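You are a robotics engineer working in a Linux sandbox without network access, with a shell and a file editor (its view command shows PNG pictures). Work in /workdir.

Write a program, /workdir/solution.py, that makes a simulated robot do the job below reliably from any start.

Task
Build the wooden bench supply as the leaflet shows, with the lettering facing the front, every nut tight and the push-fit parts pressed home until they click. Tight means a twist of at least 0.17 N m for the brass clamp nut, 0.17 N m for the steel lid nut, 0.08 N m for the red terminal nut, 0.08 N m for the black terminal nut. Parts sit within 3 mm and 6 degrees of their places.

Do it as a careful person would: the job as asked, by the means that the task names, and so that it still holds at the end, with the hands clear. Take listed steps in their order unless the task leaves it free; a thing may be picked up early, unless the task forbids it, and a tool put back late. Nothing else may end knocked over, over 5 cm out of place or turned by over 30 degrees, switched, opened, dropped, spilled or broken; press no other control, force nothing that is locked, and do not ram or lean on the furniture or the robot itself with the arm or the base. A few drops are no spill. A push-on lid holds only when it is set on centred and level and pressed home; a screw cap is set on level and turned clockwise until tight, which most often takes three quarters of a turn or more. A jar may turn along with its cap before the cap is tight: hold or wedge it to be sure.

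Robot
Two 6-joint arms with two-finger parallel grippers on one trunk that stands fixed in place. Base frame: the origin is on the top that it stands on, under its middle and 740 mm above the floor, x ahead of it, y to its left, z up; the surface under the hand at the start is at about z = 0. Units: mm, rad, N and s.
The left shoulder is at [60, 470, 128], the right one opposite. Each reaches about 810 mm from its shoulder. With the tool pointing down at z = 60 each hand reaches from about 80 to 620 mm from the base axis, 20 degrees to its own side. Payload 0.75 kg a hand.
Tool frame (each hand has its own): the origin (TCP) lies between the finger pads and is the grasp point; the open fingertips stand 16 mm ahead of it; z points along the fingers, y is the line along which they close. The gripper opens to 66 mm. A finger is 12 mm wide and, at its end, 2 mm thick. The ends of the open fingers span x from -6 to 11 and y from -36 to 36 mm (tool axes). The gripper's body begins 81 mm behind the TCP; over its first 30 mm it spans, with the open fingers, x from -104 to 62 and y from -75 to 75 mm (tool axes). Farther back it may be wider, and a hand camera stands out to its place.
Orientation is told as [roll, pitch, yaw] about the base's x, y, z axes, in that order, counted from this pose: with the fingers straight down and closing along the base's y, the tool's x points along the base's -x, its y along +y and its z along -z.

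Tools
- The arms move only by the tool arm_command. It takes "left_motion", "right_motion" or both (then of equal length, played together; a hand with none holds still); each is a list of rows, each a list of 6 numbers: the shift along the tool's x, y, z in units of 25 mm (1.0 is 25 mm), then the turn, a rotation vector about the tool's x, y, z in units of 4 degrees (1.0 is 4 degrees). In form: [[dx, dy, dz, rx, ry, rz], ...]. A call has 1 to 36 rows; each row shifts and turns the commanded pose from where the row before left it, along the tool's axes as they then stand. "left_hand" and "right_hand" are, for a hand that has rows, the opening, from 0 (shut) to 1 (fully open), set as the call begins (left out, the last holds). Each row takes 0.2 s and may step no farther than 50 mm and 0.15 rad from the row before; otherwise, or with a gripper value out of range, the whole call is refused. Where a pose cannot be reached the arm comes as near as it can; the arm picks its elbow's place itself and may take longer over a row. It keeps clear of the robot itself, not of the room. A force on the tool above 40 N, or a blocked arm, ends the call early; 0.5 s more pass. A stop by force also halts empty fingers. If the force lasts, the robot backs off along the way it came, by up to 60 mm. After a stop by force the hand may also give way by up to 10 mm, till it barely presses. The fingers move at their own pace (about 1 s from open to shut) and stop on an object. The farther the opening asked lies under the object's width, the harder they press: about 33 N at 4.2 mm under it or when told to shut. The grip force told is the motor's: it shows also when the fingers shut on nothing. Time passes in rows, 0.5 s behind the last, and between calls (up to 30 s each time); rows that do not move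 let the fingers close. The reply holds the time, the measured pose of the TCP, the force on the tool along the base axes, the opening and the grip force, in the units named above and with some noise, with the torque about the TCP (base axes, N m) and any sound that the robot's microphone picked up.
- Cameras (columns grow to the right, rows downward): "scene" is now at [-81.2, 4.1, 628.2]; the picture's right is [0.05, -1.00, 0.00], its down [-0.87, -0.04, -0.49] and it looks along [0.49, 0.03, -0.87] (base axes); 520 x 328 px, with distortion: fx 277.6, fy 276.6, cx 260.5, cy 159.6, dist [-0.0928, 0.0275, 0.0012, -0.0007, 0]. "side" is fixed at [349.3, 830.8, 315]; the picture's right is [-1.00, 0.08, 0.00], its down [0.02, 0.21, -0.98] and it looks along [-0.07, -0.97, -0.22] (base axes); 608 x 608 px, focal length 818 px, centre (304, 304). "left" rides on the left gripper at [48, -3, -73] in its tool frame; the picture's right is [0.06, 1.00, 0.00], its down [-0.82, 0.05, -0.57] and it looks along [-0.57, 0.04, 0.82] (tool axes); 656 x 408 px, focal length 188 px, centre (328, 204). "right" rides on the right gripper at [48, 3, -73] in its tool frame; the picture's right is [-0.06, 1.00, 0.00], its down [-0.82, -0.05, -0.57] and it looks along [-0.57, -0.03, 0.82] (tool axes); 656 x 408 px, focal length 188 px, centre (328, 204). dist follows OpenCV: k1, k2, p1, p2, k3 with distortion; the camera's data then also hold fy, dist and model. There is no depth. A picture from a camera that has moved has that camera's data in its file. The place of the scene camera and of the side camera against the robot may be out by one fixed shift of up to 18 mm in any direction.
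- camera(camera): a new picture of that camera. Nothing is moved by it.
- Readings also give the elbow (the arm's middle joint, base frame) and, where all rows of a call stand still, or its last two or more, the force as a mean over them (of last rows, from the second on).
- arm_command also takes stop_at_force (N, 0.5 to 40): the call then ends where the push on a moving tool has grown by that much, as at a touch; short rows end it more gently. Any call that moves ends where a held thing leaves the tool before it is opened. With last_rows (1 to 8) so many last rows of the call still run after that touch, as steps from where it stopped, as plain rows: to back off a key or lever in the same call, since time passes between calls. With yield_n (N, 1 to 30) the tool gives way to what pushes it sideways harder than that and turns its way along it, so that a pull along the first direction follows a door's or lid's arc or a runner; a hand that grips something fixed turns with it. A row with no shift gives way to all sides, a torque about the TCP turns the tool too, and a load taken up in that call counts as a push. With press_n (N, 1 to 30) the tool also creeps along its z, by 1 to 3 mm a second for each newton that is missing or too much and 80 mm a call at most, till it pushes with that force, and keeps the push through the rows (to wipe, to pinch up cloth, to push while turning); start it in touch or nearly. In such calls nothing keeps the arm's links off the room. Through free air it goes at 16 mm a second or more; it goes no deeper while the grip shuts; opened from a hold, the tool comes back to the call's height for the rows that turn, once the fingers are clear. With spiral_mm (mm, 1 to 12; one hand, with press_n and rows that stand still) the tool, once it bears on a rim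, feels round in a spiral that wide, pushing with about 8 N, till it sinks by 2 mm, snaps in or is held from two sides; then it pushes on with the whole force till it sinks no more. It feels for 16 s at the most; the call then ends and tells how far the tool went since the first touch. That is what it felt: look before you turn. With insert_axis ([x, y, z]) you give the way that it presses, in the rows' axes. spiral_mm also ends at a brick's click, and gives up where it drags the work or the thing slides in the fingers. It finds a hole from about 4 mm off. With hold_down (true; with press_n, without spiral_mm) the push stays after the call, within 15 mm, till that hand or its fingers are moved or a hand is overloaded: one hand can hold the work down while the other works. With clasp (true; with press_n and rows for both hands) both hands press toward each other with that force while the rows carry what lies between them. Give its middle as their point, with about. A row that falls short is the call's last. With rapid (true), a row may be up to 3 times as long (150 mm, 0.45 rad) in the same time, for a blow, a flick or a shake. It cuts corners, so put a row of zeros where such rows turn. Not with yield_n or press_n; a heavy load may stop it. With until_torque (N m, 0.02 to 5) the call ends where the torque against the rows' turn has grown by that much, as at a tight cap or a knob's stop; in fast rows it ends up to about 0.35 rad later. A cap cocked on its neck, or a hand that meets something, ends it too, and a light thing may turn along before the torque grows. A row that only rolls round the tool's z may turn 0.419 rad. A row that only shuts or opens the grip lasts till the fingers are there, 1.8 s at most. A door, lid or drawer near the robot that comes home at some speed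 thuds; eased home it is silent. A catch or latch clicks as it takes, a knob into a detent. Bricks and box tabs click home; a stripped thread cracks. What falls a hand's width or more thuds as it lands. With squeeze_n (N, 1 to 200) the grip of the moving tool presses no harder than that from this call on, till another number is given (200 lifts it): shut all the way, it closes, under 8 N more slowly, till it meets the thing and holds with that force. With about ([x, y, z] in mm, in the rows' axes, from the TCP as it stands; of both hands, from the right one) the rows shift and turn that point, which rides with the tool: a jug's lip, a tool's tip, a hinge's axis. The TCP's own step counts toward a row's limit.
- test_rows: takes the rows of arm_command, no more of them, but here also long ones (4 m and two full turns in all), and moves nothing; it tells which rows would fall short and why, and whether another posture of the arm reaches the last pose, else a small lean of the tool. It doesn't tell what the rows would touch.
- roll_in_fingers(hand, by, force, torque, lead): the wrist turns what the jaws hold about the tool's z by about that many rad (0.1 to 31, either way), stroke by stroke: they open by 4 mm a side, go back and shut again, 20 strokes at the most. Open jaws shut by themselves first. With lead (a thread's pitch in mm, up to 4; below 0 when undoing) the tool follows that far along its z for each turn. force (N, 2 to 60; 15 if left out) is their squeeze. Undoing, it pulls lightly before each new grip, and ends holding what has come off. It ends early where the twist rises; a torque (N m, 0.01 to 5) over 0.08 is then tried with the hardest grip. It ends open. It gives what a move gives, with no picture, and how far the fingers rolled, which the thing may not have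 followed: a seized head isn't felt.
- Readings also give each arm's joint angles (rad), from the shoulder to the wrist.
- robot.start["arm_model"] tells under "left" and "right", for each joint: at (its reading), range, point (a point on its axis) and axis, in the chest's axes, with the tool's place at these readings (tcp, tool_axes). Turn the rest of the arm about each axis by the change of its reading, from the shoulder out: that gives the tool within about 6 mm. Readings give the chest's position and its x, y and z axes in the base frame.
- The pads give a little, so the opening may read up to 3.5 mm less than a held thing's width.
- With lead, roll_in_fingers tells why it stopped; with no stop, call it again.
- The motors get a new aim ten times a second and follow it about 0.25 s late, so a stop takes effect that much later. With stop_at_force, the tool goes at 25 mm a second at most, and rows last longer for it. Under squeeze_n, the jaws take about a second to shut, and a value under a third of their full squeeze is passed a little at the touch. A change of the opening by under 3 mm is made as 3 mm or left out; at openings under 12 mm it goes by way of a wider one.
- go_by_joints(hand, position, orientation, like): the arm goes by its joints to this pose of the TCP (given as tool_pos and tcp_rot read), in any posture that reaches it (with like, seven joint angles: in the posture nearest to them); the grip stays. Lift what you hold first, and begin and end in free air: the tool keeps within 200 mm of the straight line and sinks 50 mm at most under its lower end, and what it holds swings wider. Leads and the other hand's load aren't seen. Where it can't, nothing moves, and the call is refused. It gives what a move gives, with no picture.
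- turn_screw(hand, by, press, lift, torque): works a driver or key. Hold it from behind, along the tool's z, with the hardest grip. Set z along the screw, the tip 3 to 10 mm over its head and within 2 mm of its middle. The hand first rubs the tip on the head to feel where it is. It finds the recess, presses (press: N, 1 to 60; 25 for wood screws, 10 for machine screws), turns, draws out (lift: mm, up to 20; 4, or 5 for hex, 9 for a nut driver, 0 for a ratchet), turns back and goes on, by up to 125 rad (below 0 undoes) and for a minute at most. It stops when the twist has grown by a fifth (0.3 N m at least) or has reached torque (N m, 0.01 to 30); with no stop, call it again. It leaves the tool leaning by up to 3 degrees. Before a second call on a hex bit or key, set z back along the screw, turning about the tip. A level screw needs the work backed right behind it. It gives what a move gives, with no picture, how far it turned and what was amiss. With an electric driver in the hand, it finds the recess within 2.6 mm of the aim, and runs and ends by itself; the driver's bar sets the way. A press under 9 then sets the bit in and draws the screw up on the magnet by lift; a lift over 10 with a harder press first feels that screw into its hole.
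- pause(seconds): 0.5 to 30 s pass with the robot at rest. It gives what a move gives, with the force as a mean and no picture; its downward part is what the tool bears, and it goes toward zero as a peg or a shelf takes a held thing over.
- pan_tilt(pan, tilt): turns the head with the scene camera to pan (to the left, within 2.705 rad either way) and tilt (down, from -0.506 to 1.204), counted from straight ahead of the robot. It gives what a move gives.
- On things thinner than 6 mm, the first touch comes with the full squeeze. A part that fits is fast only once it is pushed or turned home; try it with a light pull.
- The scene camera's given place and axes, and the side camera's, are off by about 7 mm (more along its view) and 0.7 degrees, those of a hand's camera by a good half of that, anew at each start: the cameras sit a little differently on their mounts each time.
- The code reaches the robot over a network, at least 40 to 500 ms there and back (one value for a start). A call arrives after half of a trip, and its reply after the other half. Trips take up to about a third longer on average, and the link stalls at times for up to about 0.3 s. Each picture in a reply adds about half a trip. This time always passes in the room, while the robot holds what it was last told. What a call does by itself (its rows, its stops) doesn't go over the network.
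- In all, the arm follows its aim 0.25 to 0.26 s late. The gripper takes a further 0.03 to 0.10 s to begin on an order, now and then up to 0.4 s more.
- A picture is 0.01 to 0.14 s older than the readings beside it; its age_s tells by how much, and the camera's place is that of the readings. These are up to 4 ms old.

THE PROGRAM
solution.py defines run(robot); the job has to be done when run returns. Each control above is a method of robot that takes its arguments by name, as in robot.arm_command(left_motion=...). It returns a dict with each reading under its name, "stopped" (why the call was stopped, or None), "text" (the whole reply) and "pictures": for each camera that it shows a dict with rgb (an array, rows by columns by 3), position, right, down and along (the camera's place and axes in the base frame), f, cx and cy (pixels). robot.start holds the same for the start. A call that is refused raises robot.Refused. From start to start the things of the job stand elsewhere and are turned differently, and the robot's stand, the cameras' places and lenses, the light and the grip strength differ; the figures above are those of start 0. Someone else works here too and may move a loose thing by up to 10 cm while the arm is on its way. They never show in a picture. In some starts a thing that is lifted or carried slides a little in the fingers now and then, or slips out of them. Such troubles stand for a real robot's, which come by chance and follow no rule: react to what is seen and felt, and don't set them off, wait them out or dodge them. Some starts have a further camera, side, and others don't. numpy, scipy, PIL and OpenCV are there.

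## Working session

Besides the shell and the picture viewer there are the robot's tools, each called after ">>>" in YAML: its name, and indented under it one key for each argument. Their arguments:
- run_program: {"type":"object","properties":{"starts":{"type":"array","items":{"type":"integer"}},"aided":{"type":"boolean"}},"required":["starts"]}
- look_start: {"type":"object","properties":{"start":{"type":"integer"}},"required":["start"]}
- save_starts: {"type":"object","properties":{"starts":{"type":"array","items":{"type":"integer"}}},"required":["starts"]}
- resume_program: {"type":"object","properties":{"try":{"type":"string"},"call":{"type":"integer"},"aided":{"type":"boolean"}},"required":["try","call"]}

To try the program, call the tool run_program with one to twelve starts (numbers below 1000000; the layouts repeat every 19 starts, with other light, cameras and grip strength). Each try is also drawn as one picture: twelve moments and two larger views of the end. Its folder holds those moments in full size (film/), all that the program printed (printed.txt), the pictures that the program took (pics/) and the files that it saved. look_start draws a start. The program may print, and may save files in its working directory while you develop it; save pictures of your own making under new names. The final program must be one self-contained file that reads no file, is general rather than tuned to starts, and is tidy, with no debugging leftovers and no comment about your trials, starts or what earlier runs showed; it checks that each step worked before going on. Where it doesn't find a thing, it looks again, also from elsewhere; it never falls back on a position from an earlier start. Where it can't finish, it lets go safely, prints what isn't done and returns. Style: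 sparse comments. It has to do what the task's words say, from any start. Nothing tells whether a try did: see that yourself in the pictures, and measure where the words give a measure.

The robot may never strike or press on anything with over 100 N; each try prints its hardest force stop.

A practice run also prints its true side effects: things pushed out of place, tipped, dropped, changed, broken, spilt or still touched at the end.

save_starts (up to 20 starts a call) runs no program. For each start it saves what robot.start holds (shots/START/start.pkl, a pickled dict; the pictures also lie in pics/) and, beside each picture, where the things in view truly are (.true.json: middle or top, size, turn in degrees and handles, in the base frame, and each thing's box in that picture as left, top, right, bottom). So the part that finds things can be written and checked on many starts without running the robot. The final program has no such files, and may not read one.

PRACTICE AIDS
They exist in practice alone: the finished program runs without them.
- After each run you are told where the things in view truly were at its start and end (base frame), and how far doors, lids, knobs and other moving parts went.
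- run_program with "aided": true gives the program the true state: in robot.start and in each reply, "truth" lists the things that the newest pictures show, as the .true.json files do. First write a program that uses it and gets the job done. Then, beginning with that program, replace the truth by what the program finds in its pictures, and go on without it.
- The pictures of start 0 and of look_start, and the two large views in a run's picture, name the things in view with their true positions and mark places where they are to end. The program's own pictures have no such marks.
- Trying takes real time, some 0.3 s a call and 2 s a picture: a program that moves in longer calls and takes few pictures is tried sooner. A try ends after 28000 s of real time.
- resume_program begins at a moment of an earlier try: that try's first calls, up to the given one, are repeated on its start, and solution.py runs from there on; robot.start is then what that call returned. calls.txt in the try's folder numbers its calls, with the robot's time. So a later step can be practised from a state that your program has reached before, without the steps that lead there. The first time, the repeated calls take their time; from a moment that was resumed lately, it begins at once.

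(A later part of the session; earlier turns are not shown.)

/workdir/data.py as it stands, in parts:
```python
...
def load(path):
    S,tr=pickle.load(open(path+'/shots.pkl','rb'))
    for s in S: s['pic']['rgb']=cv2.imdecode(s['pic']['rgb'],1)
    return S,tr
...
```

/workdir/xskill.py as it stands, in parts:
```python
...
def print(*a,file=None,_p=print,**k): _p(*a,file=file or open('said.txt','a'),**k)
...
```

>>> run_program:
  starts: [223,224,225,226,228,230,231,232,233,234]

```text
start 223: the program ran to its end; ended at 2656 s after 1547 calls; force stops 0; side effects: none; picture: runs/048_start223/film.png
truly, at the start (base frame, mm): plywood supply case middle [319.0, -47.0, 46.0], turned -89.0 degrees; ring transformer middle [92.0, 66.0, 15.0], turned 101.0 degrees; steel clamp disc middle [278.0, 173.0, 18.0], turned -88.0 degrees; green regulator board middle [366.0, 157.0, 24.0], turned 171.0 degrees; cream front panel middle [489.0, 153.0, 36.0], turned -88.0 degrees; black back panel middle [534.0, 155.0, 36.0], turned -88.0 degrees; plywood supply lid middle [415.0, -243.0, 17.0], turned 96.0 degrees; brass clamp nut middle [320.0, 57.0, 8.0], turned -89.0 degrees; blue smoothing capacitor middle [331.0, 247.0, 11.0], turned 72.0 degrees; finned heat sink middle [507.0, -22.0, 9.0], turned 132.0 degrees; steel lid nut middle [447.0, -23.0, 8.0], turned -66.0 degrees; steel lid nut middle [496.0, -111.0, 8.0], turned 19.0 degrees; black panel voltmeter middle [444.0, -387.0, 12.0], turned 152.0 degrees; red rocker switch middle [177.0, -116.0, 8.0], turned 163.0 degrees; blue charging outlet middle [257.0, -192.0, 8.0], turned -30.0 degrees; white voltage knob middle [220.0, -431.0, 9.0], turned -85.0 degrees
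truly, at the end (base frame, mm): plywood supply case middle [297.0, -38.0, 46.0], turned -88.0 degrees; ring transformer middle [339.0, -36.0, 28.0], turned 87.0 degrees; steel clamp disc middle [339.0, -37.0, 45.0], turned -94.0 degrees; green regulator board middle [261.0, -38.0, 28.0], turned -88.0 degrees; cream front panel middle [218.0, -40.0, 42.0], turned -88.0 degrees; black back panel middle [376.0, -35.0, 42.0], turned -88.0 degrees; plywood supply lid middle [297.0, -36.0, 89.0], turned -89.0 degrees; brass clamp nut middle [339.0, -36.0, 55.0], turned -82.0 degrees; blue smoothing capacitor middle [260.0, -16.0, 35.0], turned -88.0 degrees; finned heat sink middle [261.0, -62.0, 35.0], turned -88.0 degrees; steel lid nut middle [360.0, -90.0, 86.0], turned 69.0 degrees; steel lid nut middle [357.0, 18.0, 86.0], turned -100.0 degrees; black panel voltmeter middle [284.0, 0.0, 76.0], turned -89.0 degrees; red rocker switch middle [285.0, -80.0, 78.0], turned -89.0 degrees; blue charging outlet middle [285.0, -44.0, 77.0], turned 91.0 degrees; white voltage knob middle [239.0, -81.0, 89.0], turned -44.0 degrees
The bench supply is built.

start 224: the program ran to its end; ended at 1874 s after 940 calls; force stops 0; side effects: none; picture: runs/048_start224/film.png
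truly, at the start (base frame, mm): plywood supply case middle [312.0, 49.0, 46.0], turned -96.0 degrees; ring transformer middle [168.0, 66.0, 15.0], turned -78.0 degrees; steel clamp disc middle [289.0, 277.0, 18.0], turned -87.0 degrees; green regulator board middle [292.0, 350.0, 8.0], turned -21.0 degrees; cream front panel middle [500.0, 259.0, 36.0], turned -87.0 degrees; black back panel middle [545.0, 261.0, 36.0], turned -87.0 degrees; plywood supply lid middle [473.0, -217.0, 17.0], turned -92.0 degrees; brass clamp nut middle [348.0, 161.0, 8.0], turned -90.0 degrees; blue smoothing capacitor middle [386.0, 356.0, 11.0], turned 0.0 degrees; finned heat sink middle [184.0, 217.0, 9.0], turned 138.0 degrees; steel lid nut middle [452.0, 107.0, 8.0], turned 39.0 degrees; steel lid nut middle [442.0, -104.0, 8.0], turned 21.0 degrees; black panel voltmeter middle [233.0, -336.0, 12.0], turned 21.0 degrees; red rocker switch middle [299.0, -223.0, 8.0], turned -180.0 degrees; blue charging outlet middle [173.0, -14.0, 8.0], turned 120.0 degrees; white voltage knob middle [332.0, -146.0, 9.0], turned 87.0 degrees
truly, at the end (base frame, mm): plywood supply case middle [311.0, 51.0, 46.0], turned -95.0 degrees; ring transformer middle [352.0, 48.0, 28.0], turned -68.0 degrees; steel clamp disc middle [353.0, 47.0, 45.0], turned -103.0 degrees; green regulator board middle [276.0, 55.0, 28.0], turned -95.0 degrees; cream front panel middle [233.0, 59.0, 42.0], turned -95.0 degrees; black back panel middle [390.0, 44.0, 42.0], turned -95.0 degrees; plywood supply lid middle [311.0, 51.0, 89.0], turned -95.0 degrees; brass clamp nut middle [353.0, 48.0, 55.0], turned 88.0 degrees; blue smoothing capacitor middle [278.0, 77.0, 35.0], turned -96.0 degrees; finned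 heat sink middle [273.0, 31.0, 35.0], turned -95.0 degrees; steel lid nut middle [452.0, 107.0, 8.0], turned 39.0 degrees; steel lid nut middle [442.0, -104.0, 8.0], turned 21.0 degrees; black panel voltmeter middle [233.0, -336.0, 12.0], turned 21.0 degrees; red rocker switch middle [299.0, -223.0, 8.0], turned -180.0 degrees; blue charging outlet middle [173.0, -14.0, 8.0], turned 120.0 degrees; white voltage knob middle [332.0, -146.0, 9.0], turned 87.0 degrees
While fitting the disc: the disc slipped out of the fingers.
While fitting the brass nut: the brass nut slipped out of the fingers.
While fitting the board: the board slipped out of the fingers.
While fitting the lid nut: no grip was found for the lid nut.
While fitting the lid nut: no grip was found for the lid nut.
While fitting the lid nut: no grip was found for the lid nut.
While fitting the lid nut: no grip was found for the lid nut.
While fitting the lid nut: no grip was found for the lid nut.
While fitting the lid nut: no grip was found for the lid nut.
While fitting the lid nut: no grip was found for the lid nut.
While fitting the lid nut: no grip was found for the lid nut.
While fitting the lid nut: no grip was found for the lid nut.
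Stopped: the lid nut could not be fitted.
Not done: lid nut, lid nut, outlet, voltmeter, switch, red nut, black nut, knob.

start 225: the program ran to its end; ended at 3171 s after 1506 calls; force stops 0; side effects: none; picture: runs/048_start225/film.png
truly, at the start (base frame, mm): plywood supply case middle [296.0, -12.0, 46.0], turned -88.0 degrees; ring transformer middle [148.0, 286.0, 15.0], turned -91.0 degrees; steel clamp disc middle [223.0, 221.0, 18.0], turned -90.0 degrees; green regulator board middle [553.0, 250.0, 8.0], turned 43.0 degrees; cream front panel middle [433.0, 194.0, 36.0], turned -90.0 degrees; black back panel middle [478.0, 194.0, 36.0], turned -90.0 degrees; plywood supply lid middle [384.0, -369.0, 17.0], turned -107.0 degrees; brass clamp nut middle [308.0, 103.0, 8.0], turned -83.0 degrees; blue smoothing capacitor middle [337.0, 175.0, 17.0], turned 70.0 degrees; finned heat sink middle [308.0, -143.0, 9.0], turned 106.0 degrees; steel lid nut middle [443.0, 28.0, 8.0], turned -139.0 degrees; steel lid nut middle [415.0, -27.0, 8.0], turned -109.0 degrees; black panel voltmeter middle [441.0, -123.0, 12.0], turned 162.0 degrees; red rocker switch middle [74.0, -68.0, 8.0], turned -76.0 degrees; blue charging outlet middle [134.0, -81.0, 8.0], turned -152.0 degrees; white voltage knob middle [306.0, -198.0, 9.0], turned -67.0 degrees
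truly, at the end (base frame, mm): plywood supply case middle [293.0, -8.0, 46.0], turned -87.0 degrees; ring transformer middle [334.0, -6.0, 28.0], turned -86.0 degrees; steel clamp disc middle [335.0, -5.0, 45.0], turned -91.0 degrees; green regulator board middle [257.0, -10.0, 28.0], turned -87.0 degrees; cream front panel middle [214.0, -13.0, 42.0], turned -87.0 degrees; black back panel middle [372.0, -4.0, 42.0], turned -87.0 degrees; plywood supply lid middle [292.0, -8.0, 89.0], turned -87.0 degrees; brass clamp nut middle [335.0, -6.0, 55.0], turned 91.0 degrees; blue smoothing capacitor middle [256.0, 12.0, 35.0], turned -89.0 degrees; steel lid nut middle [358.0, -59.0, 86.0], turned -116.0 degrees; steel lid nut middle [352.0, 49.0, 86.0], turned 136.0 degrees; black panel voltmeter middle [278.0, 27.0, 76.0], turned -87.0 degrees; red rocker switch middle [283.0, -53.0, 78.0], turned -87.0 degrees; blue charging outlet middle [281.0, -17.0, 77.0], turned -87.0 degrees; white voltage knob middle [237.0, -56.0, 89.0], turned -49.0 degrees; red terminal nut middle [232.0, 36.0, 91.0], turned 99.0 degrees
While fitting the lid: the right arm cannot reach [327.  -1. 135.].
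While fitting the lid: the right arm cannot reach [324.  -1. 140.].
The bench supply is built.

start 226: the program ran to its end; ended at 2625 s after 1588 calls; force stops 0; side effects: none; picture: runs/048_start226/film.png
truly, at the start (base frame, mm): plywood supply case middle [326.0, 30.0, 46.0], turned -81.0 degrees; ring transformer middle [218.0, 173.0, 15.0], turned -109.0 degrees; steel clamp disc middle [273.0, 271.0, 18.0], turned -90.0 degrees; green regulator board middle [329.0, 364.0, 8.0], turned 136.0 degrees; cream front panel middle [483.0, 243.0, 36.0], turned -90.0 degrees; black back panel middle [528.0, 243.0, 36.0], turned -90.0 degrees; plywood supply lid middle [443.0, -164.0, 17.0], turned -90.0 degrees; brass clamp nut middle [376.0, 149.0, 8.0], turned -88.0 degrees; blue smoothing capacitor middle [398.0, 322.0, 11.0], turned 95.0 degrees; finned heat sink middle [451.0, 230.0, 15.0], turned -5.0 degrees; steel lid nut middle [462.0, 109.0, 8.0], turned 24.0 degrees; steel lid nut middle [525.0, -16.0, 8.0], turned 62.0 degrees; black panel voltmeter middle [278.0, -326.0, 12.0], turned 149.0 degrees; red rocker switch middle [219.0, -162.0, 8.0], turned -31.0 degrees; blue charging outlet middle [529.0, 41.0, 8.0], turned -127.0 degrees; white voltage knob middle [112.0, -218.0, 9.0], turned 31.0 degrees
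truly, at the end (base frame, mm): plywood supply case middle [316.0, 5.0, 46.0], turned -74.0 degrees; ring transformer middle [356.0, 17.0, 28.0], turned -94.0 degrees; steel clamp disc middle [356.0, 16.0, 45.0], turned -81.0 degrees; green regulator board middle [282.0, -5.0, 28.0], turned -74.0 degrees; cream front panel middle [240.0, -17.0, 42.0], turned -74.0 degrees; black back panel middle [392.0, 26.0, 42.0], turned -74.0 degrees; plywood supply lid middle [316.0, 5.0, 89.0], turned -74.0 degrees; brass clamp nut middle [356.0, 16.0, 55.0], turned 78.0 degrees; blue smoothing capacitor middle [276.0, 16.0, 35.0], turned -72.0 degrees; finned heat sink middle [288.0, -28.0, 35.0], turned -74.0 degrees; steel lid nut middle [391.0, -30.0, 86.0], turned 34.0 degrees; steel lid nut middle [361.0, 74.0, 86.0], turned 98.0 degrees; black panel voltmeter middle [295.0, 36.0, 76.0], turned -74.0 degrees; red rocker switch middle [317.0, -41.0, 78.0], turned -73.0 degrees; blue charging outlet middle [307.0, -7.0, 77.0], turned 106.0 degrees; white voltage knob middle [273.0, -54.0, 89.0], turned 17.0 degrees
While fitting the heat sink: no grip was found for the heat sink.
The bench supply is built.

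start 228: the program ran to its end; ended at 559 s after 351 calls; force stops 0; side effects: none; picture: runs/048_start228/film.png
truly, at the start (base frame, mm): plywood supply case middle [278.0, -5.0, 46.0], turned -94.0 degrees; ring transformer middle [138.0, 317.0, 15.0], turned -79.0 degrees; steel clamp disc middle [223.0, 221.0, 18.0], turned -90.0 degrees; green regulator board middle [450.0, 2.0, 17.0], turned 12.0 degrees; cream front panel middle [433.0, 193.0, 36.0], turned -90.0 degrees; black back panel middle [478.0, 193.0, 36.0], turned -90.0 degrees; plywood supply lid middle [360.0, -185.0, 17.0], turned -91.0 degrees; brass clamp nut middle [314.0, 103.0, 8.0], turned -92.0 degrees; blue smoothing capacitor middle [403.0, 278.0, 11.0], turned 75.0 degrees; finned heat sink middle [303.0, 274.0, 9.0], turned -49.0 degrees; steel lid nut middle [459.0, 71.0, 8.0], turned -81.0 degrees; steel lid nut middle [416.0, -30.0, 8.0], turned -125.0 degrees; black panel voltmeter middle [363.0, -355.0, 12.0], turned -114.0 degrees; red rocker switch middle [273.0, -322.0, 8.0], turned 151.0 degrees; blue charging outlet middle [154.0, -74.0, 8.0], turned -159.0 degrees; white voltage knob middle [150.0, -363.0, 9.0], turned 122.0 degrees
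truly, at the end (base frame, mm): plywood supply case middle [278.0, -4.0, 46.0], turned -94.0 degrees; ring transformer middle [320.0, -6.0, 28.0], turned -83.0 degrees; steel clamp disc middle [320.0, -7.0, 45.0], turned -98.0 degrees; green regulator board middle [450.0, 2.0, 17.0], turned 12.0 degrees; cream front panel middle [433.0, 194.0, 36.0], turned -90.0 degrees; black back panel middle [478.0, 194.0, 36.0], turned -90.0 degrees; plywood supply lid middle [360.0, -185.0, 17.0], turned -91.0 degrees; brass clamp nut middle [88.0, 215.0, 11.0], turned -81.0 degrees; blue smoothing capacitor middle [403.0, 278.0, 11.0], turned 75.0 degrees; finned heat sink middle [303.0, 274.0, 9.0], turned -49.0 degrees; steel lid nut middle [459.0, 71.0, 8.0], turned -81.0 degrees; steel lid nut middle [416.0, -30.0, 8.0], turned -125.0 degrees; black panel voltmeter middle [363.0, -355.0, 12.0], turned -114.0 degrees; red rocker switch middle [273.0, -322.0, 8.0], turned 151.0 degrees; blue charging outlet middle [154.0, -74.0, 8.0], turned -159.0 degrees; white voltage knob middle [150.0, -363.0, 9.0], turned 122.0 degrees
While fitting the brass nut: the brass nut slipped out of the fingers.
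While fitting the brass nut: the left arm cannot reach [ 86. 217.  48.].
While fitting the brass nut: the left arm cannot reach [ 88. 216.  50.].
While fitting the brass nut: the left arm cannot reach [ 88. 217.  48.].
While fitting the brass nut: the left arm cannot reach [ 88. 217.  49.].
While fitting the brass nut: the left arm cannot reach [ 88. 217.  48.].
While fitting the brass nut: the brass nut did not come free.
While fitting the brass nut: the brass nut did not come free.
While fitting the brass nut: the brass nut did not come free.
Stopped: the brass nut could not be fitted.
Not done: brass nut, board, heat sink, capacitor, back panel, front panel, lid, lid nut, lid nut, outlet, voltmeter, switch, red nut, black nut, knob.

start 230: the program ran to its end; ended at 3451 s after 1720 calls; force stops 0; side effects: none; picture: runs/048_start230/film.png
truly, at the start (base frame, mm): plywood supply case middle [335.0, -59.0, 46.0], turned -89.0 degrees; ring transformer middle [138.0, -23.0, 15.0], turned -125.0 degrees; steel clamp disc middle [273.0, 171.0, 18.0], turned -90.0 degrees; green regulator board middle [379.0, 262.0, 8.0], turned 98.0 degrees; cream front panel middle [483.0, 144.0, 36.0], turned -90.0 degrees; black back panel middle [528.0, 144.0, 36.0], turned -90.0 degrees; plywood supply lid middle [439.0, -286.0, 17.0], turned 134.0 degrees; brass clamp nut middle [321.0, 53.0, 8.0], turned -92.0 degrees; blue smoothing capacitor middle [220.0, 227.0, 11.0], turned 53.0 degrees; finned heat sink middle [416.0, 58.0, 9.0], turned 179.0 degrees; steel lid nut middle [469.0, -116.0, 8.0], turned 95.0 degrees; steel lid nut middle [494.0, -26.0, 8.0], turned 37.0 degrees; black panel voltmeter middle [138.0, -154.0, 12.0],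 turned 170.0 degrees; red rocker switch middle [84.0, -257.0, 8.0], turned 71.0 degrees; blue charging outlet middle [155.0, -213.0, 8.0], turned -60.0 degrees; white voltage knob middle [525.0, -109.0, 9.0], turned -29.0 degrees
truly, at the end (base frame, mm): plywood supply case middle [321.0, -46.0, 46.0], turned -77.0 degrees; ring transformer middle [361.0, -37.0, 28.0], turned -128.0 degrees; steel clamp disc middle [362.0, -37.0, 45.0], turned 66.0 degrees; green regulator board middle [287.0, -55.0, 28.0], turned -77.0 degrees; cream front panel middle [244.0, -64.0, 42.0], turned -77.0 degrees; black back panel middle [398.0, -28.0, 42.0], turned -77.0 degrees; plywood supply lid middle [321.0, -47.0, 89.0], turned -77.0 degrees; brass clamp nut middle [362.0, -37.0, 55.0], turned -41.0 degrees; blue smoothing capacitor middle [282.0, -33.0, 35.0], turned -76.0 degrees; finned heat sink middle [292.0, -78.0, 35.0], turned -78.0 degrees; steel lid nut middle [369.0, 21.0, 86.0], turned -21.0 degrees; steel lid nut middle [394.0, -85.0, 86.0], turned 21.0 degrees; black panel voltmeter middle [301.0, -15.0, 76.0], turned -77.0 degrees; red rocker switch middle [319.0, -93.0, 78.0], turned -76.0 degrees; blue charging outlet middle [311.0, -57.0, 77.0], turned -77.0 degrees; white voltage knob middle [275.0, -103.0, 89.0], turned -15.0 degrees
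While fitting the back panel: the left arm cannot reach [402. -58. 114.].
While fitting the back panel: the case was not seen where it had been.
The bench supply is built.

start 231: the program ran to its end; ended at 3096 s after 1787 calls; force stops 0; side effects: none; picture: runs/048_start231/film.png
truly, at the start (base frame, mm): plywood supply case middle [335.0, 50.0, 46.0], turned -85.0 degrees; ring transformer middle [188.0, 87.0, 15.0], turned -100.0 degrees; steel clamp disc middle [277.0, 308.0, 18.0], turned -92.0 degrees; green regulator board middle [177.0, 235.0, 8.0], turned -12.0 degrees; cream front panel middle [486.0, 273.0, 36.0], turned -92.0 degrees; black back panel middle [531.0, 272.0, 36.0], turned -92.0 degrees; plywood supply lid middle [399.0, -144.0, 17.0], turned -91.0 degrees; brass clamp nut middle [297.0, 169.0, 8.0], turned -73.0 degrees; blue smoothing capacitor middle [443.0, 207.0, 15.0], turned -26.0 degrees; finned heat sink middle [208.0, 170.0, 9.0], turned -89.0 degrees; steel lid nut middle [463.0, 124.0, 8.0], turned -54.0 degrees; steel lid nut middle [485.0, 0.0, 8.0], turned -89.0 degrees; black panel voltmeter middle [269.0, -382.0, 12.0], turned 164.0 degrees; red rocker switch middle [246.0, -128.0, 8.0], turned -122.0 degrees; blue charging outlet middle [264.0, -264.0, 8.0], turned -74.0 degrees; white voltage knob middle [362.0, -305.0, 9.0], turned 52.0 degrees
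truly, at the end (base frame, mm): plywood supply case middle [322.0, 26.0, 46.0], turned -89.0 degrees; ring transformer middle [363.0, 27.0, 28.0], turned -88.0 degrees; steel clamp disc middle [364.0, 26.0, 45.0], turned -125.0 degrees; green regulator board middle [287.0, 26.0, 28.0], turned -89.0 degrees; cream front panel middle [243.0, 25.0, 42.0], turned -89.0 degrees; black back panel middle [401.0, 27.0, 42.0], turned -89.0 degrees; plywood supply lid middle [322.0, 25.0, 89.0], turned -89.0 degrees; brass clamp nut middle [364.0, 27.0, 55.0], turned 63.0 degrees; blue smoothing capacitor middle [286.0, 48.0, 35.0], turned -90.0 degrees; finned heat sink middle [287.0, 2.0, 35.0], turned -89.0 degrees; steel lid nut middle [385.0, -27.0, 86.0], turned -52.0 degrees; steel lid nut middle [383.0, 81.0, 86.0], turned -176.0 degrees; black panel voltmeter middle [309.0, 61.0, 76.0], turned -89.0 degrees; red rocker switch middle [310.0, -19.0, 78.0], turned -89.0 degrees; blue charging outlet middle [310.0, 17.0, 77.0], turned 91.0 degrees; white voltage knob middle [264.0, -20.0, 89.0], turned 83.0 degrees
The bench supply is built.

start 232: the program ran to its end; ended at 2821 s after 1585 calls; force stops 0; side effects: none; picture: runs/048_start232/film.png
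truly, at the start (base frame, mm): plywood supply case middle [331.0, -64.0, 46.0], turned -92.0 degrees; ring transformer middle [151.0, -17.0, 15.0], turned -96.0 degrees; steel clamp disc middle [273.0, 171.0, 18.0], turned -90.0 degrees; green regulator board middle [486.0, -106.0, 18.0], turned 67.0 degrees; cream front panel middle [483.0, 143.0, 36.0], turned -90.0 degrees; black back panel middle [528.0, 143.0, 36.0], turned -90.0 degrees; plywood supply lid middle [440.0, -276.0, 17.0], turned -179.0 degrees; brass clamp nut middle [385.0, 55.0, 8.0], turned -99.0 degrees; blue smoothing capacitor middle [180.0, 191.0, 11.0], turned 143.0 degrees; finned heat sink middle [266.0, 250.0, 9.0], turned 165.0 degrees; steel lid nut middle [480.0, 5.0, 8.0], turned -13.0 degrees; steel lid nut middle [462.0, -134.0, 8.0], turned -162.0 degrees; black panel voltmeter middle [93.0, -309.0, 12.0], turned 26.0 degrees; red rocker switch middle [227.0, -468.0, 8.0], turned -69.0 degrees; blue charging outlet middle [197.0, -162.0, 8.0], turned -141.0 degrees; white voltage knob middle [186.0, -228.0, 9.0], turned 73.0 degrees
truly, at the end (base frame, mm): plywood supply case middle [315.0, -68.0, 46.0], turned -91.0 degrees; ring transformer middle [358.0, -69.0, 28.0], turned -114.0 degrees; steel clamp disc middle [358.0, -69.0, 45.0], turned 55.0 degrees; green regulator board middle [280.0, -67.0, 28.0], turned -91.0 degrees; cream front panel middle [236.0, -67.0, 42.0], turned -91.0 degrees; black back panel middle [394.0, -69.0, 42.0], turned -91.0 degrees; plywood supply lid middle [316.0, -68.0, 89.0], turned -91.0 degrees; brass clamp nut middle [357.0, -69.0, 55.0], turned 118.0 degrees; blue smoothing capacitor middle [280.0, -45.0, 35.0], turned -91.0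 degrees; finned heat sink middle [280.0, -91.0, 35.0], turned -91.0 degrees; steel lid nut middle [378.0, -15.0, 86.0], turned 46.0 degrees; steel lid nut middle [377.0, -123.0, 86.0], turned -47.0 degrees; black panel voltmeter middle [304.0, -32.0, 76.0], turned -91.0 degrees; red rocker switch middle [303.0, -112.0, 78.0], turned -91.0 degrees; blue charging outlet middle [303.0, -76.0, 77.0], turned -91.0 degrees; white voltage knob middle [257.0, -111.0, 89.0], turned 70.0 degrees
The bench supply is built.

start 233: the program ran to its end; ended at 2852 s after 1635 calls; force stops 0; side effects: none; picture: runs/048_start233/film.png
truly, at the start (base frame, mm): plywood supply case middle [266.0, -36.0, 46.0], turned -88.0 degrees; ring transformer middle [121.0, 315.0, 15.0], turned -114.0 degrees; steel clamp disc middle [235.0, 213.0, 18.0], turned -91.0 degrees; green regulator board middle [125.0, 198.0, 8.0], turned -2.0 degrees; cream front panel middle [445.0, 181.0, 36.0], turned -91.0 degrees; black back panel middle [490.0, 180.0, 36.0], turned -91.0 degrees; plywood supply lid middle [396.0, -236.0, 17.0], turned -91.0 degrees; brass clamp nut middle [345.0, 82.0, 8.0], turned -170.0 degrees; blue smoothing capacitor middle [483.0, -25.0, 11.0], turned -45.0 degrees; finned heat sink middle [387.0, 287.0, 9.0], turned 76.0 degrees; steel lid nut middle [458.0, 61.0, 8.0], turned 24.0 degrees; steel lid nut middle [434.0, -91.0, 8.0], turned 120.0 degrees; black panel voltmeter middle [160.0, -356.0, 12.0], turned 1.0 degrees; red rocker switch middle [132.0, -79.0, 8.0], turned -154.0 degrees; blue charging outlet middle [256.0, -358.0, 8.0], turned 1.0 degrees; white voltage knob middle [426.0, 15.0, 9.0], turned -159.0 degrees
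truly, at the end (base frame, mm): plywood supply case middle [267.0, -29.0, 46.0], turned -92.0 degrees; ring transformer middle [309.0, -30.0, 28.0], turned 139.0 degrees; steel clamp disc middle [309.0, -30.0, 45.0], turned -95.0 degrees; green regulator board middle [232.0, -28.0, 28.0], turned -91.0 degrees; cream front panel middle [188.0, -27.0, 42.0], turned -91.0 degrees; black back panel middle [346.0, -31.0, 42.0], turned -92.0 degrees; plywood supply lid middle [267.0, -28.0, 89.0], turned -91.0 degrees; brass clamp nut middle [309.0, -30.0, 55.0], turned -1.0 degrees; blue smoothing capacitor middle [232.0, -6.0, 35.0], turned -93.0 degrees; finned heat sink middle [231.0, -52.0, 35.0], turned -92.0 degrees; steel lid nut middle [328.0, -84.0, 86.0], turned 10.0 degrees; steel lid nut middle [331.0, 24.0, 86.0], turned -78.0 degrees; black panel voltmeter middle [256.0, 8.0, 76.0], turned -91.0 degrees; red rocker switch middle [254.0, -72.0, 78.0], turned -91.0 degrees; blue charging outlet middle [254.0, -36.0, 77.0], turned 88.0 degrees; white voltage knob middle [208.0, -71.0, 89.0], turned -176.0 degrees
While fitting the red nut: no grip was found for the red nut.
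While fitting the red nut: no grip was found for the red nut.
While fitting the red nut: no grip was found for the red nut.
While fitting the red nut: no grip was found for the red nut.
While fitting the red nut: no grip was found for the red nut.
While fitting the red nut: no grip was found for the red nut.
The bench supply is built.

start 234: the program ran to its end; ended at 2678 s after 1584 calls; force stops 0; side effects: none; picture: runs/048_start234/film.png
truly, at the start (base frame, mm): plywood supply case middle [355.0, -65.0, 46.0], turned -95.0 degrees; ring transformer middle [182.0, 78.0, 15.0], turned -131.0 degrees; steel clamp disc middle [268.0, 190.0, 18.0], turned -91.0 degrees; green regulator board middle [424.0, 268.0, 11.0], turned -97.0 degrees; cream front panel middle [478.0, 159.0, 36.0], turned -91.0 degrees; black back panel middle [523.0, 158.0, 36.0], turned -91.0 degrees; plywood supply lid middle [385.0, -293.0, 17.0], turned -179.0 degrees; brass clamp nut middle [229.0, -16.0, 8.0], turned -72.0 degrees; blue smoothing capacitor middle [293.0, 258.0, 11.0], turned -127.0 degrees; finned heat sink middle [273.0, 104.0, 9.0], turned -40.0 degrees; steel lid nut middle [484.0, -79.0, 8.0], turned 9.0 degrees; steel lid nut middle [531.0, -51.0, 8.0], turned -76.0 degrees; black panel voltmeter middle [148.0, -199.0, 12.0], turned 113.0 degrees; red rocker switch middle [437.0, -441.0, 8.0], turned 96.0 degrees; blue charging outlet middle [239.0, -245.0, 8.0], turned -151.0 degrees; white voltage knob middle [89.0, -216.0, 9.0], turned 84.0 degrees
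truly, at the end (base frame, mm): plywood supply case middle [338.0, -87.0, 46.0], turned -103.0 degrees; ring transformer middle [379.0, -96.0, 28.0], turned -159.0 degrees; steel clamp disc middle [380.0, -96.0, 45.0], turned 116.0 degrees; green regulator board middle [303.0, -79.0, 28.0], turned -103.0 degrees; cream front panel middle [261.0, -69.0, 42.0], turned -103.0 degrees; black back panel middle [415.0, -105.0, 42.0], turned 77.0 degrees; plywood supply lid middle [337.0, -88.0, 89.0], turned -103.0 degrees; brass clamp nut middle [379.0, -97.0, 55.0], turned 86.0 degrees; blue smoothing capacitor middle [308.0, -57.0, 35.0], turned -103.0 degrees; finned heat sink middle [298.0, -102.0, 35.0], turned -103.0 degrees; steel lid nut middle [386.0, -154.0, 86.0], turned 149.0 degrees; steel lid nut middle [411.0, -49.0, 86.0], turned 90.0 degrees; black panel voltmeter middle [334.0, -50.0, 76.0], turned -103.0 degrees; red rocker switch middle [316.0, -128.0, 78.0], turned -103.0 degrees; blue charging outlet middle [324.0, -93.0, 77.0], turned -103.0 degrees; white voltage knob middle [271.0, -118.0, 89.0], turned 57.0 degrees
The bench supply is built.
```

```bash
cd /workdir && sed -n 236,400p src/l_hands.py
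```

```text
    def put_down(self, arm, Q):
        part = arm.held
        with self.trying(Q @ inv(part.local)):
            self.check_hold(arm, self.look_down(arm, Q @ inv(part.local), 30))
            T = Q @ inv(part.local)
            arm.line(raised(T, 10), 4.0)
            arm.close_in(T, apply(part.local, part.shape.middle), 2.0, 1.5, 3)
            arm.dip(5, 2)
            if arm.pose[2, 3] > T[2, 3] + 8:
                raise Trouble(f'the {part.name} did not get down to the table')
        self.release(arm)
        part.pose = part.nearest_rest(part.pose) if part.rests else Q
        arm.lift(30)

    def stow(self, arm):
        plan = self.planner.resting(arm)
        if not plan:
            raise Trouble(f'no place was found for the {arm.held.name}')
        self.park(self.other(arm))
        self.put_down(arm, *plan)

    def meet(self, giver, part, taken, H):
        """Brings a carried part to pose H and grips it there with the other hand too."""
        taker = self.other(giver)
        self.go(giver, H @ inv(part.local))
        self.check_hold(giver, giver.look())
        taker.grip(taken.opening)
        self.go(taker, backed(part.pose @ taken.pose, 50))
        P, held, others = part.pose, part.local, [(fingers(round(giver.gap)), giver.pose)]
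        for back in (20, 0):
            view = taker.look()
            fit = max((Fit(part.shape, [view], shift(*d) @ P, belief(3, 1.5), others, anchor=P)
                       for d in 4 * np.array([0 * X, X, -X, Y, -Y, Z, -Z])), key=lambda f: f.score)
            P = fit.pose
            taker.line(backed(P @ taken.pose, back), 4.0)
        taker.settle(P @ taken.pose)
        part.pose = P
        try:
            self.clasp(taker, part, taken)
        except Trouble:
            part.local = held
            taker.line(backed(taker.pose, 50), 6.0)
            raise
        return taker

    def hand_over(self, giver, given, taken, H):
        taker = self.meet(giver, giver.held, taken, H)
        giver.held = None
        giver.relax()
        giver.grip(given.opening)
        giver.line(backed(giver.pose, 50), 6.0)
        self.park(giver)
        self.check_hold(taker, taker.look())

    def take(self, part):
        """Gets a part into a hand with a grip that can seat it, by way of the other hand or the table if need be."""
        planner = self.planner
        if not planner.finals(part, 1):
            raise Trouble(f'the seat of the {part.name} is out of reach')
        for leeway in range(2, 32, 3):
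            for arm in sorted(self.arms, key=lambda arm: arm.held is part):
                if arm.held is part and arm.hold in seat_grips(part):
                    return arm
                passing = arm.held is part and planner.handover(part, (arm, arm.hold))
                if passing:
                    self.hand_over(*passing)
                    return self.other(arm)
                if arm.held:
                    self.stow(arm)
            if part.local is None:
                self.find(part)
            blockers = self.world.covers(part)
            direct = not blockers and planner.direct(part)[1]
            passing = not blockers and not direct and part.low and planner.handover(part)
            if direct or passing:
                self.fetch(part, *(direct or passing[:2]), leeway)
            else:
                self.rearrange(part, blockers, leeway)
        raise Trouble(f'the {part.name} could not be taken')

    def rearrange(self, part, blockers, leeway):
        """Lays a part down anew, or else what is in its way."""
        moved, plan = part, not blockers and part.rests and self.planner.closer(part)[1]
        for blocker in blockers or self.world.loose(part, 40.0):
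            if not plan and blocker.rests:
                moved, plan = blocker, self.planner.aside(blocker)[1]
        part.shuffles += 1
        if not plan or part.shuffles > 8:
            part.snags.append(part.middle)
            part.lose()
            self.planner.failed.clear()
            raise Trouble(f'the {part.name} did not come free' if plan else f'no grip was found for the {part.name}')
        if self.fetch(moved, *plan[:2], leeway):
            self.put_down(plan[0], plan[2])

    def slide_case(self):
        """Slides the case if its nuts would be out of easy reach or it stands in the way."""
        case, plan = self.world.case, self.planner.case_move()
        if plan:
            arm, grip, goal = plan
            self.track(case, self.approach(arm, case, grip))
            self.pick(arm, case, grip)
            arm.line(goal @ inv(case.local), 3.0, free=False)
            self.release(arm)
            arm.lift(50)
            arm.grip(66)
            self.track(case, [arm.look()], 5.0)
```

```bash
cd /workdir && sed -n 135,300p src/k_plan.py; tail -5 runs/048_start224/calls.txt | cut -c1-200; wc -l runs/048_start224/calls.txt; ls runs/048_start224/ runs/048_start224/pics | tail -30
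```

```text
    def picks(self, part, P, among, count=4):
        """Some good (cost, arm, grip) for lifting a part from pose P."""
        options = [(g.cost + reach_cost(arm.hand, P @ g.pose), arm, g) for arm in self.arms for g in among]
        return few(options, lambda arm, grip: self.pick_cost(part, grip, P), count)

    def meeting(self, part, giver, given, taken):
        """The cost of passing a part from one grip to another, and the part's pose for it."""
        least = np.inf
        for (a, gap_a), (b, gap_b) in itertools.permutations(((given, given.opening), (taken, taken.opening))):
            body = [(s, a.pose) for s in (fingers(round(a.width)), gripper_body())]
            for back, gap in ((0, b.width), (0, gap_b), (12, gap_b), (35, gap_b)):
                points, berth = hand_points(round(gap))
                points = apply(backed(b.pose, back), points)
                least = min(least, *((s.distance(apply(inv(T), points)) - 2 * berth + 0.8).min() for s, T in body))
        if least < 0.5:
            return np.inf, None
        taker, = [arm for arm in self.arms if arm is not giver]
        across, down = unit(given.pose[:3, 2] - taken.pose[:3, 2]), unit(given.pose[:3, 2] + taken.pose[:3, 2])
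        level = np.c_[Y * SIDE[giver.hand], -Z, -X * SIDE[giver.hand]] @ np.c_[across, down, np.cross(across, down)].T
        poses = [shift(x, 0, 215) @ spin(Z, a) @ spin(Y, b) @ frame(R=level)
                 for x in (170, 240) for a, b in itertools.product((0, -25, 25), repeat=2)]
        costs = [reach_cost(giver.hand, H @ given.pose) + reach_cost(taker.hand, H @ taken.pose) for H in poses]
        return min(costs) + 0.3 * max(5 - least, 0) ** 2, poses[np.argmin(costs)]

    def handover(self, part, held=None):
        """The best (giver, its grip, the taker's grip, meeting pose) for a part that lies loose, or is held as (arm, grip)."""
        for count in (10, 40):
            picks = [(0, *held)] if held else self.picks(part, part.pose, grips(part, part.low, -part.pose[2, :3]), count + 4)
            finals = self.finals(part, count)
            options = [(a + b, giver, given, taken) for a, giver, given in picks for b, taker, taken in finals if taker is not giver]
            best = cheapest(options, lambda *option: self.meeting(part, *option)[0])[1]
            if best:
                return (*best, self.meeting(part, *best)[1])
        return None

    def spots(self, part):
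        """Places on the table with room around a part."""
        grid = np.mgrid[90:430:20, -420:421:20, 10:11].reshape(3, -1).T.astype(float)
        room = np.min([shape.distance(apply(inv(T), grid), 150.0) for shape, T in self.world.placed(part)], 0) - part.shape.radius
        far = norm(grid[:, None] - [shoulder(hand) for hand in SIDE], axis=2).min(1)
        room = np.min([room, np.full(len(grid), 45), far - 215, norm(grid, axis=1) - 115], 0) - 0.2 * np.maximum(far - 480, 0)
        found = []
        for k in np.argsort(-room + 0.03 * np.abs(grid[:, 1])):
            if room[k] > 14 and len(found) < 24 and all(norm(grid[k] - p) > 45 for _, p in found):
                found.append((0.08 * (45 - room[k]), grid[k]))
        return [(cost, shift(*p[:2])) for cost, p in found]

    def staging(self, part, rest, then=None):
        """The best (arm, grip, pose) for laying a part down in a rest, where one of some (cost, arm, grip) can take it next."""
        picks, options = self.picks(part, part.pose, turning_grips(part, part.pose, rest)), []
        for (cost, spot), yaw in itertools.product(self.spots(part) if picks else (), range(0, 360, 30)):
            Q = spot @ spin(Z, yaw) @ rest
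            steps = [min(((c + reach_cost(arm.hand, Q @ g.pose), arm, g) for c, arm, g in among), key=lambda o: o[0])
                     for among in (picks, then) if among]
            options.append((cost + sum(step[0] for step in steps), *steps[0][1:], Q, steps[-1][2]))
        cost, best = cheapest(options, lambda arm, grip, Q, after: sum(self.pick_cost(part, g, Q) for g in (grip, after)))
        return cost, best and best[:3]

    def aside(self, part):
        return self.staging(part, part.grounded(part.nearest_rest(part.pose)))

    def resting(self, arm):
        """The best pose for laying down the part that an arm holds, as it is held."""
        part, hold = arm.held, copy.copy(arm.hold)
        lying = [part.grounded(part.nearest_rest(part.pose))] if part.rolls else []
        hold.pose, rests = inv(part.local), [*part.rests, *lying, part.grounded(part.pose)]
        places = [(cost + 10 * (rest is rests[-1]), spot @ spin(Z, yaw) @ rest)
                  for cost, spot in self.spots(part) for yaw in range(0, 360, 45) for rest in rests]
        options = [(cost + reach_cost(arm.hand, Q @ hold.pose), Q) for cost, Q in [*places, (2, part.last_seen)]]
        return cheapest(options, lambda Q: min(self.pick_cost(part, g, Q) for g in (hold, arm.hold)))[1]

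    def closer(self, part):
        """The best (arm, grip, pose) that leaves a part easier to take for its seat."""
        rests = [part.grounded(part.nearest_rest(part.pose)), *part.rests]
        rests = [R for R in rests if tilt_of(R[2, :3], part.pose[2, :3]) < 105]
        for rest in sorted(rests, key=lambda R: tilt_of(R[:3, 2]) // 60 + tilt_of(R[2, :3], part.pose[2, :3]) / 200):
            if tilt_of(rest[:3, 2]) < 30:
                then = self.finals(part)
            elif part.low:
                takers = {taker for _, taker, _ in self.finals(part, 1)}
                then = [(g.cost, arm, g) for arm in self.arms if takers - {arm} for g in grips(part, part.low, -rest[2, :3], (0, 21, -21))]
            else:
                better = min((R for R in part.rests if tilt_of(R[2, :3], rest[2, :3]) < 105), key=lambda R: tilt_of(R[:3, 2]))
                then = [(g.cost, arm, g) for arm in self.arms for g in turning_grips(part, rest, better)]
            cost, best = self.staging(part, rest, sorted(then, key=lambda o: o[0])[:8])
            if best:
                return cost, best
        return np.inf, None

    def lookout(self, watcher, arm):
        """A pose from which one hand sees the face of the panel that the other lowers."""
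        part = arm.held
        own, options = heading(shoulder(watcher.hand) - part.middle), []
        for turn, far, pitch in itertools.product(range(-75, 76, 15), (170, 200, 240), (-10, -25)):
            out = rot(Z * (own + turn) * DEG) @ X
            T = tool(part.middle + far * out + 30 * Z, own + turn + 180, pitch)
            options.append((reach_cost(watcher.hand, T) + far / 50 + 2 / (0.1 + abs(out @ part.pose[:3, 1])), T))
        obstacles = [*self.world.placed(), *((shape, raised(T, -z)) for shape, T in arm.bulk for z in (0, 35, 70))]
        return cheapest(options, lambda T: 0 if self.world.hand_rooms(T, 66, obstacles).min() > MARGIN else np.inf)[1]

    def strain(self, C):
        """How far a case at pose C has its seats beyond easy reach, and how closely it hems in parts that could not be taken."""
        case, left = self.world.case, [part for part in self.world.parts if not part.done]
        seats = [(part, C @ (np.eye(4) if part.host is case else part.host.seat) @ part.seat) for part in left if part.way == 'screw']
        gaps = [case.shape.distance(apply(inv(C), [part.middle]), 100.0)[0] - part.shape.radius
                for part in left if len(part.snags) > 1 and part.local is not None]
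        return sum(max(stretch(*seat) - 578, 0) for seat in seats) + sum(2 * max(35 - gap, 0) for gap in gaps)

    def case_move(self):
        """(arm, grip, pose) for sliding the case to a better place, or None if that gains nothing."""
        case, lid = self.world.case, self.world.part('lid')
        if self.strain(case.pose) < (25 if lid.done else 8):
            return None
        loose = [(t.shape, t.pose) for t in self.world.things if t.local is not None and t.parent is None and t is not case]
        rim = case.shape.skin(6.0)
        rim = np.r_[rim, rim[rim[:, 2] < 5] * (1, 1, 0) + Z * 8][(np.abs(np.r_[rim, rim[rim[:, 2] < 5]][:, :2]) > (74, 84)).any(1)]
        steps = [np.array([x, y, 0, 0, 0, a * DEG]) for x in range(-42, 15, 7) for y in range(-42, 43, 7) for a in (0, -8, 8, -16, 16)]
        before = gap6(self.world.case_start, case.pose)
        steps = [d for d in steps if norm((before + d)[:2]) <= max(40, norm(before[:2]))
                 and abs(before[5] + d[5]) <= max(20 * DEG, abs(before[5]))]
        options = [(self.strain(nudge(case.pose, d)) + 0.05 * norm(d[:3]) + 8 * abs(d[5]), d) for d in steps]

        def room(T):
            return min(shape.distance(apply(inv(P) @ T, rim)).min() for shape, P in loose)

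        needed = min(room(case.pose) - 0.5, 7)
        cost, best = cheapest(options, lambda d: 0 if all(room(nudge(case.pose, d * k)) > needed for k in (1, 0.66, 0.33)) else np.inf)
        if cost > self.strain(case.pose) - 3:
            return None
        goal = nudge(case.pose, best[0])
        pinches = [(apply(lid.seat, point), *more) for point, *more in lid.pinches] if lid.done else case.pinches
        picks = [(c + reach_cost(arm.hand, goal @ g.pose), arm, g) for c, arm, g in self.picks(case, case.pose, grips(case, pinches))]
        cost, best = cheapest(picks, lambda arm, grip: self.pick_cost(case, grip, goal))
        return best and (*best, goal)
936 1866.4 s arm_command
937 1867.8 s arm_command
938 1869.0 s arm_command
939 1870.3 s arm_command
940 1873.9 s arm_command
940 runs/048_start224/calls.txt
966_left.json
966_left.png
968_left.json
968_left.png
972_right.json
972_right.png
974_right.json
974_right.png
976_right.json
976_right.png
978_right.json
978_right.png
980_right.json
980_right.png
982_right.json
982_right.png
984_right.json
984_right.png
986_right.json
986_right.png
988_right.json
988_right.png
990_right.json
990_right.png
992_right.json
992_right.png
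994_right.json
994_right.png
996_right.json
996_right.png
```

```bash
cd /workdir && cat plan_all.py off.py | head -90; grep -n "def slack" -B22 -A32 src/b_kin.py; grep -n "STRETCHED =\|LEANS =\|^SPARE\|MARGIN =" src/*.py; grep -n "def hand_rooms" -A14 src/j_world.py; grep -n "def covers" -A12 src/j_world.py
```

```text
from data import *
import sys,types
exec(open('xdev.py').read())
class A:
    def __init__(s,h): s.hand=h
def world(st):
    W=World();tr={}
    for f in sorted(glob.glob(f'shots/{st}/pics/*.true.json')):
        for t in json.load(open(f))['things']: tr[(t['name'],tuple(t['centre']))]=t
    tr=list(tr.values());W.case.pose=tpose([t for t in tr if 'case' in t['name']][0]);W.case_start=W.case.pose;from_truth(types.SimpleNamespace(world=W),tr);return W
if __name__=='__main__':
  for st in map(int,sys.argv[1:]):
    W=world(st);ELBOW_OUT['right']=25 if W.case.pose[1,3]>10 else 75 if W.case.pose[1,3]>-40 else 125;P=Planner(W,[A(h) for h in SIDE]);out=[];t0=time.time()
    m=P.case_move();out.append('strain %.0f'%P.strain(W.case.pose))
    if m: out.append('-> %.0f %s'%(P.strain(m[2]),g6(W.case.pose,m[2])[[0,1,5]].round()));W.case.pose=m[2]
    for p in W.parts:
        if p.local is None: 
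            if 'nut' not in p.name or 'lid' in p.name: out.append(p.name+':?')
        else:
            s=''
            for k in range(4):
                c,b=P.direct(p)
                if b: s+='%s%.0f'%(b[0].hand[0],c);break
                if p.low:
                    c,b=0,P.handover(p)
                    if b: s+='H%s%.0f'%(b[0].hand[0],c);break
                c,b=P.closer(p) if p.rests else (0,None)
                if not b: s+='FAIL';break
                s+='%s%s%.0f'%('U' if tilt_of(b[2][:3,2])<30 else 'S',b[0].hand[0],c);p.pose=b[2]
            out.append(p.name[:4]+':'+s)
        p.attach(p.host,p.seat);p.done=True
    print(st,' '.join(out),'%.0fs'%(time.time()-t0),flush=True)
import pickle,os,sys
from build import source
exec(source()+open('/workdir/xdev.py').read())
class Dummy:
    Refused=RuntimeError
    start=pickle.load(open('/workdir/shots/0/start.pkl','rb'))
def offline(path): return load_job(Job(Dummy()),pickle.load(open(path,'rb')))
41-    return np.array([s * turn, upper - CRANK, fore - upper + CRANK, s * np.arctan2(W[1, 2], W[0, 2]),
42-                     np.arccos(np.clip(W[2, 2], -1, 1)), s * np.arctan2(W[2, 1], -W[2, 0])])
43-
44-
45-def elbow_room(hand, q):
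46-    """How much farther the elbow may swing out, toward a wall beside the table."""
47-    return ELBOW_OUT[hand] + UPPER * np.sin(q[1] + CRANK) * np.sin(q[0])
48-
49-
50-def post_room(hand, T):
51-    """How much closer the forearm may come to the camera post."""
52-    start = shoulder(hand)[:2]
53-    span = T[:2, 3] - HAND * T[:2, 2] - start
54-    return norm(start + span * np.clip(-(start @ span) / (span @ span), 0, 1)) - 55
55-
56-
57-def base_room(hand, T):
58-    """How much closer the gripper may come to the arm's own base."""
59-    points = apply(T, [(0, 0, 0), (0, 0, -100), (0, 55, -29), (0, -55, -29)]) - shoulder(hand)
60-    return max((norm(points[:, :2], axis=1) - (135, 165, 108, 108)).min(), points[1, 2] - 90)
61-
62-
63:def slack(hand, T, stretched=STRETCHED):
64-    """How far a tool pose is from the arm's limits, in rad; below 0 it is out of reach."""
65-    q = joints(hand, T)
66-    if q is None:
67-        return -1.0
68-    return min((q - JOINT_LOW).min(), (JOINT_HIGH - q).min(), q[2] - stretched, FOLDED - q[2], q[4] - 0.25, 1.7 - abs(q[3]),
69-               elbow_room(hand, q) / 100, post_room(hand, T) / 300, base_room(hand, T) / 200)
70-
71-
72-def jacobian(hand, q):
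73-    """How each joint shifts and turns the tool."""
74-    frames = links(hand, q)
75-    axes = np.array([T[:3, k] for T, k in zip(frames, (2, 1, 1, 2, 1, 2))])
76-    axes[[0, 3, 5]] *= SIDE[hand]
77-    return np.c_[np.cross(axes, frames[-1][:3, 3] - np.array([T[:3, 3] for T in frames])), axes].T
78-
79-
80-def tool(p, yaw=0.0, pitch=0.0, roll=0.0):
81-    """A tool pose counted from fingers down, with the camera on the side away from the yaw."""
82-    return frame(p, rot(Z * yaw * DEG) @ rot(Y * pitch * DEG) @ rot(X * roll * DEG) @ DOWN)
83-
84-
85-def within_reach(hand, T, stretched=STRETCHED):
86-    """Leans the tool outward or inward about its point until the arm can hold it there."""
87-    out = unit(np.cross(T[:3, 3] - shoulder(hand), Z))
88-    for degrees in sorted(range(-58, 60, 2), key=abs):
89-        leaned = frame(T[:3, 3], rot(out * degrees * DEG) @ T[:3, :3])
90-        q = joints(hand, leaned)
91-        if q is not None and q[2] > stretched and q[4] < JOINT_HIGH[4] - 0.03 and elbow_room(hand, q) > 0:
92-            return leaned
93-    return T
src/j_world.py:3:MARGIN = 14.0
src/k_plan.py:3:LEANS = (0, 7, -7, 14, -14, 21, -21, 28, -28, 35, -35, 42, -42)
src/k_plan.py:4:SPARE, ROLL = 13, 2.8
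83:    def hand_rooms(self, T, gap, obstacles, held=None):
84-        points, berth = hand_points(round(gap))
85-        if held:
86-            skin = apply(held.local, held.shape.skin(5.0))
87-            points, berth = np.r_[points, skin], np.r_[berth, np.full(len(skin), 2.0)]
88-        return self.rooms(apply(T, points), berth, obstacles)
89-
90-    def room(self, arm, T, obstacles):
91-        return self.hand_rooms(T, arm.gap, obstacles, arm.held).min()
92-
93-    def route(self, arm, goal, more=()):
94-        """Poses that lead an arm to the goal, over things or ahead of the post; near the ends it may be as close as they are."""
95-        obstacles, start = [*self.placed(), *more], arm.pose
96-        ends = [(T[:3, 3], self.room(arm, T, obstacles)) for T in (start, goal)]
97-        best, most = [], -np.inf
69:    def covers(self, part):
70-        """The loose parts that lie on a part."""
71-        return [p for p in self.loose(part, 8.0)
72-                if p.middle[2] > part.middle[2] + 2 and self.rise(part, part.pose, p.shape, p.pose) > 0]
73-
74-    @staticmethod
75-    def rooms(points, berth, obstacles):
76-        """The spare room between some points and the table and each obstacle."""
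77-        middle = (points.min(0) + points.max(0)) / 2
78-        reach = norm(points - middle, axis=1).max() + 28
79-        return np.array([(points[:, 2] - berth).min()] + [
80-            (shape.distance(apply(inv(T), points), 28.0) - berth).min()
81-            for shape, T in obstacles if norm(apply(T, shape.middle) - middle) < reach + shape.radius])
```

```bash
cd /workdir && python3 - <<'E'
import json,glob,re,numpy as np
fs=sorted(glob.glob('runs/048_start228/pics/*_left.json'),key=lambda f:int(re.findall(r'(\d+)_left',f)[0]))[-22:]
for f in fs:
    d=json.load(open(f)); print(f.split('/')[-1],np.round(d['position']),np.round(d['along'],2),np.round(d['right'],2))
E
tail -60 runs/048_start228/calls.txt | awk '{printf "%s:%s ", $1,$4}'
```

```text
301_left.json [ 79. 283. 230.] [ 0.68  0.04 -0.73] [-0.09  1.   -0.04]
303_left.json [ 69. 217. 228.] [ 0.68  0.05 -0.73] [-0.09  1.   -0.02]
307_left.json [ 30. 248.  91.] [ 0.95  0.23 -0.2 ] [-0.25  0.97 -0.05]
309_left.json [ -4. 202.  70.] [ 0.95  0.23 -0.19] [-0.24  0.97 -0.05]
317_left.json [145. 183.  92.] [-0.96 -0.25 -0.14] [ 0.26 -0.96 -0.04]
319_left.json [177. 233.  75.] [-0.95 -0.26 -0.15] [ 0.27 -0.96 -0.04]
328_left.json [ 31. 250.  89.] [ 0.95  0.24 -0.19] [-0.26  0.96 -0.06]
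330_left.json [ -1. 200.  71.] [ 0.95  0.25 -0.19] [-0.26  0.97 -0.04]
339_left.json [145. 184.  90.] [-0.95 -0.27 -0.15] [ 0.28 -0.96 -0.04]
341_left.json [177. 236.  74.] [-0.95 -0.28 -0.15] [ 0.29 -0.96 -0.04]
350_left.json [ 31. 251.  89.] [ 0.96  0.22 -0.19] [-0.23  0.97 -0.05]
352_left.json [ -2. 203.  72.] [ 0.96  0.22 -0.19] [-0.24  0.97 -0.04]
362_left.json [ 68. 281. 230.] [ 0.68  0.03 -0.73] [-0.08  1.   -0.03]
364_left.json [ 70. 143. 228.] [ 0.68  0.05 -0.73] [-0.09  1.   -0.02]
366_left.json [ 73. 142. 230.] [ 0.68  0.05 -0.73] [-0.09  1.   -0.02]
368_left.json [ 71. 280. 230.] [ 0.69  0.04 -0.73] [-0.09  0.99 -0.04]
370_left.json [ 68. 214. 229.] [ 0.68  0.05 -0.73] [-0.09  1.   -0.01]
377_left.json [ 69. 281. 231.] [ 0.69  0.04 -0.72] [-0.09  1.   -0.03]
379_left.json [ 69. 143. 229.] [ 0.68  0.05 -0.73] [-0.09  1.   -0.02]
381_left.json [ 74. 142. 230.] [ 0.68  0.05 -0.73] [-0.09  1.   -0.02]
383_left.json [ 74. 280. 230.] [ 0.68  0.04 -0.73] [-0.09  1.   -0.03]
385_left.json [ 69. 215. 228.] [ 0.68  0.05 -0.73] [-0.09  1.   -0.02]
292:camera 293:arm_command 294:arm_command 295:arm_command 296:arm_command 297:arm_command 298:arm_command 299:arm_command 300:camera 301:arm_command 302:camera 303:arm_command 304:arm_command 305:arm_command 306:arm_command 307:arm_command 308:arm_command 309:arm_command 310:camera 311:arm_command 312:camera 313:arm_command 314:arm_command 315:arm_command 316:arm_command 317:arm_command 318:arm_command 319:arm_command 320:arm_command 321:arm_command 322:camera 323:arm_command 324:camera 325:arm_command 326:camera 327:arm_command 328:camera 329:arm_command 330:camera 331:arm_command 332:arm_command 333:arm_command 334:arm_command 335:arm_command 336:camera 337:arm_command 338:camera 339:arm_command 340:camera 341:arm_command 342:camera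 343:arm_command 344:camera 345:arm_command 346:arm_command 347:arm_command 348:arm_command 349:arm_command 350:arm_command 351:arm_command 
```

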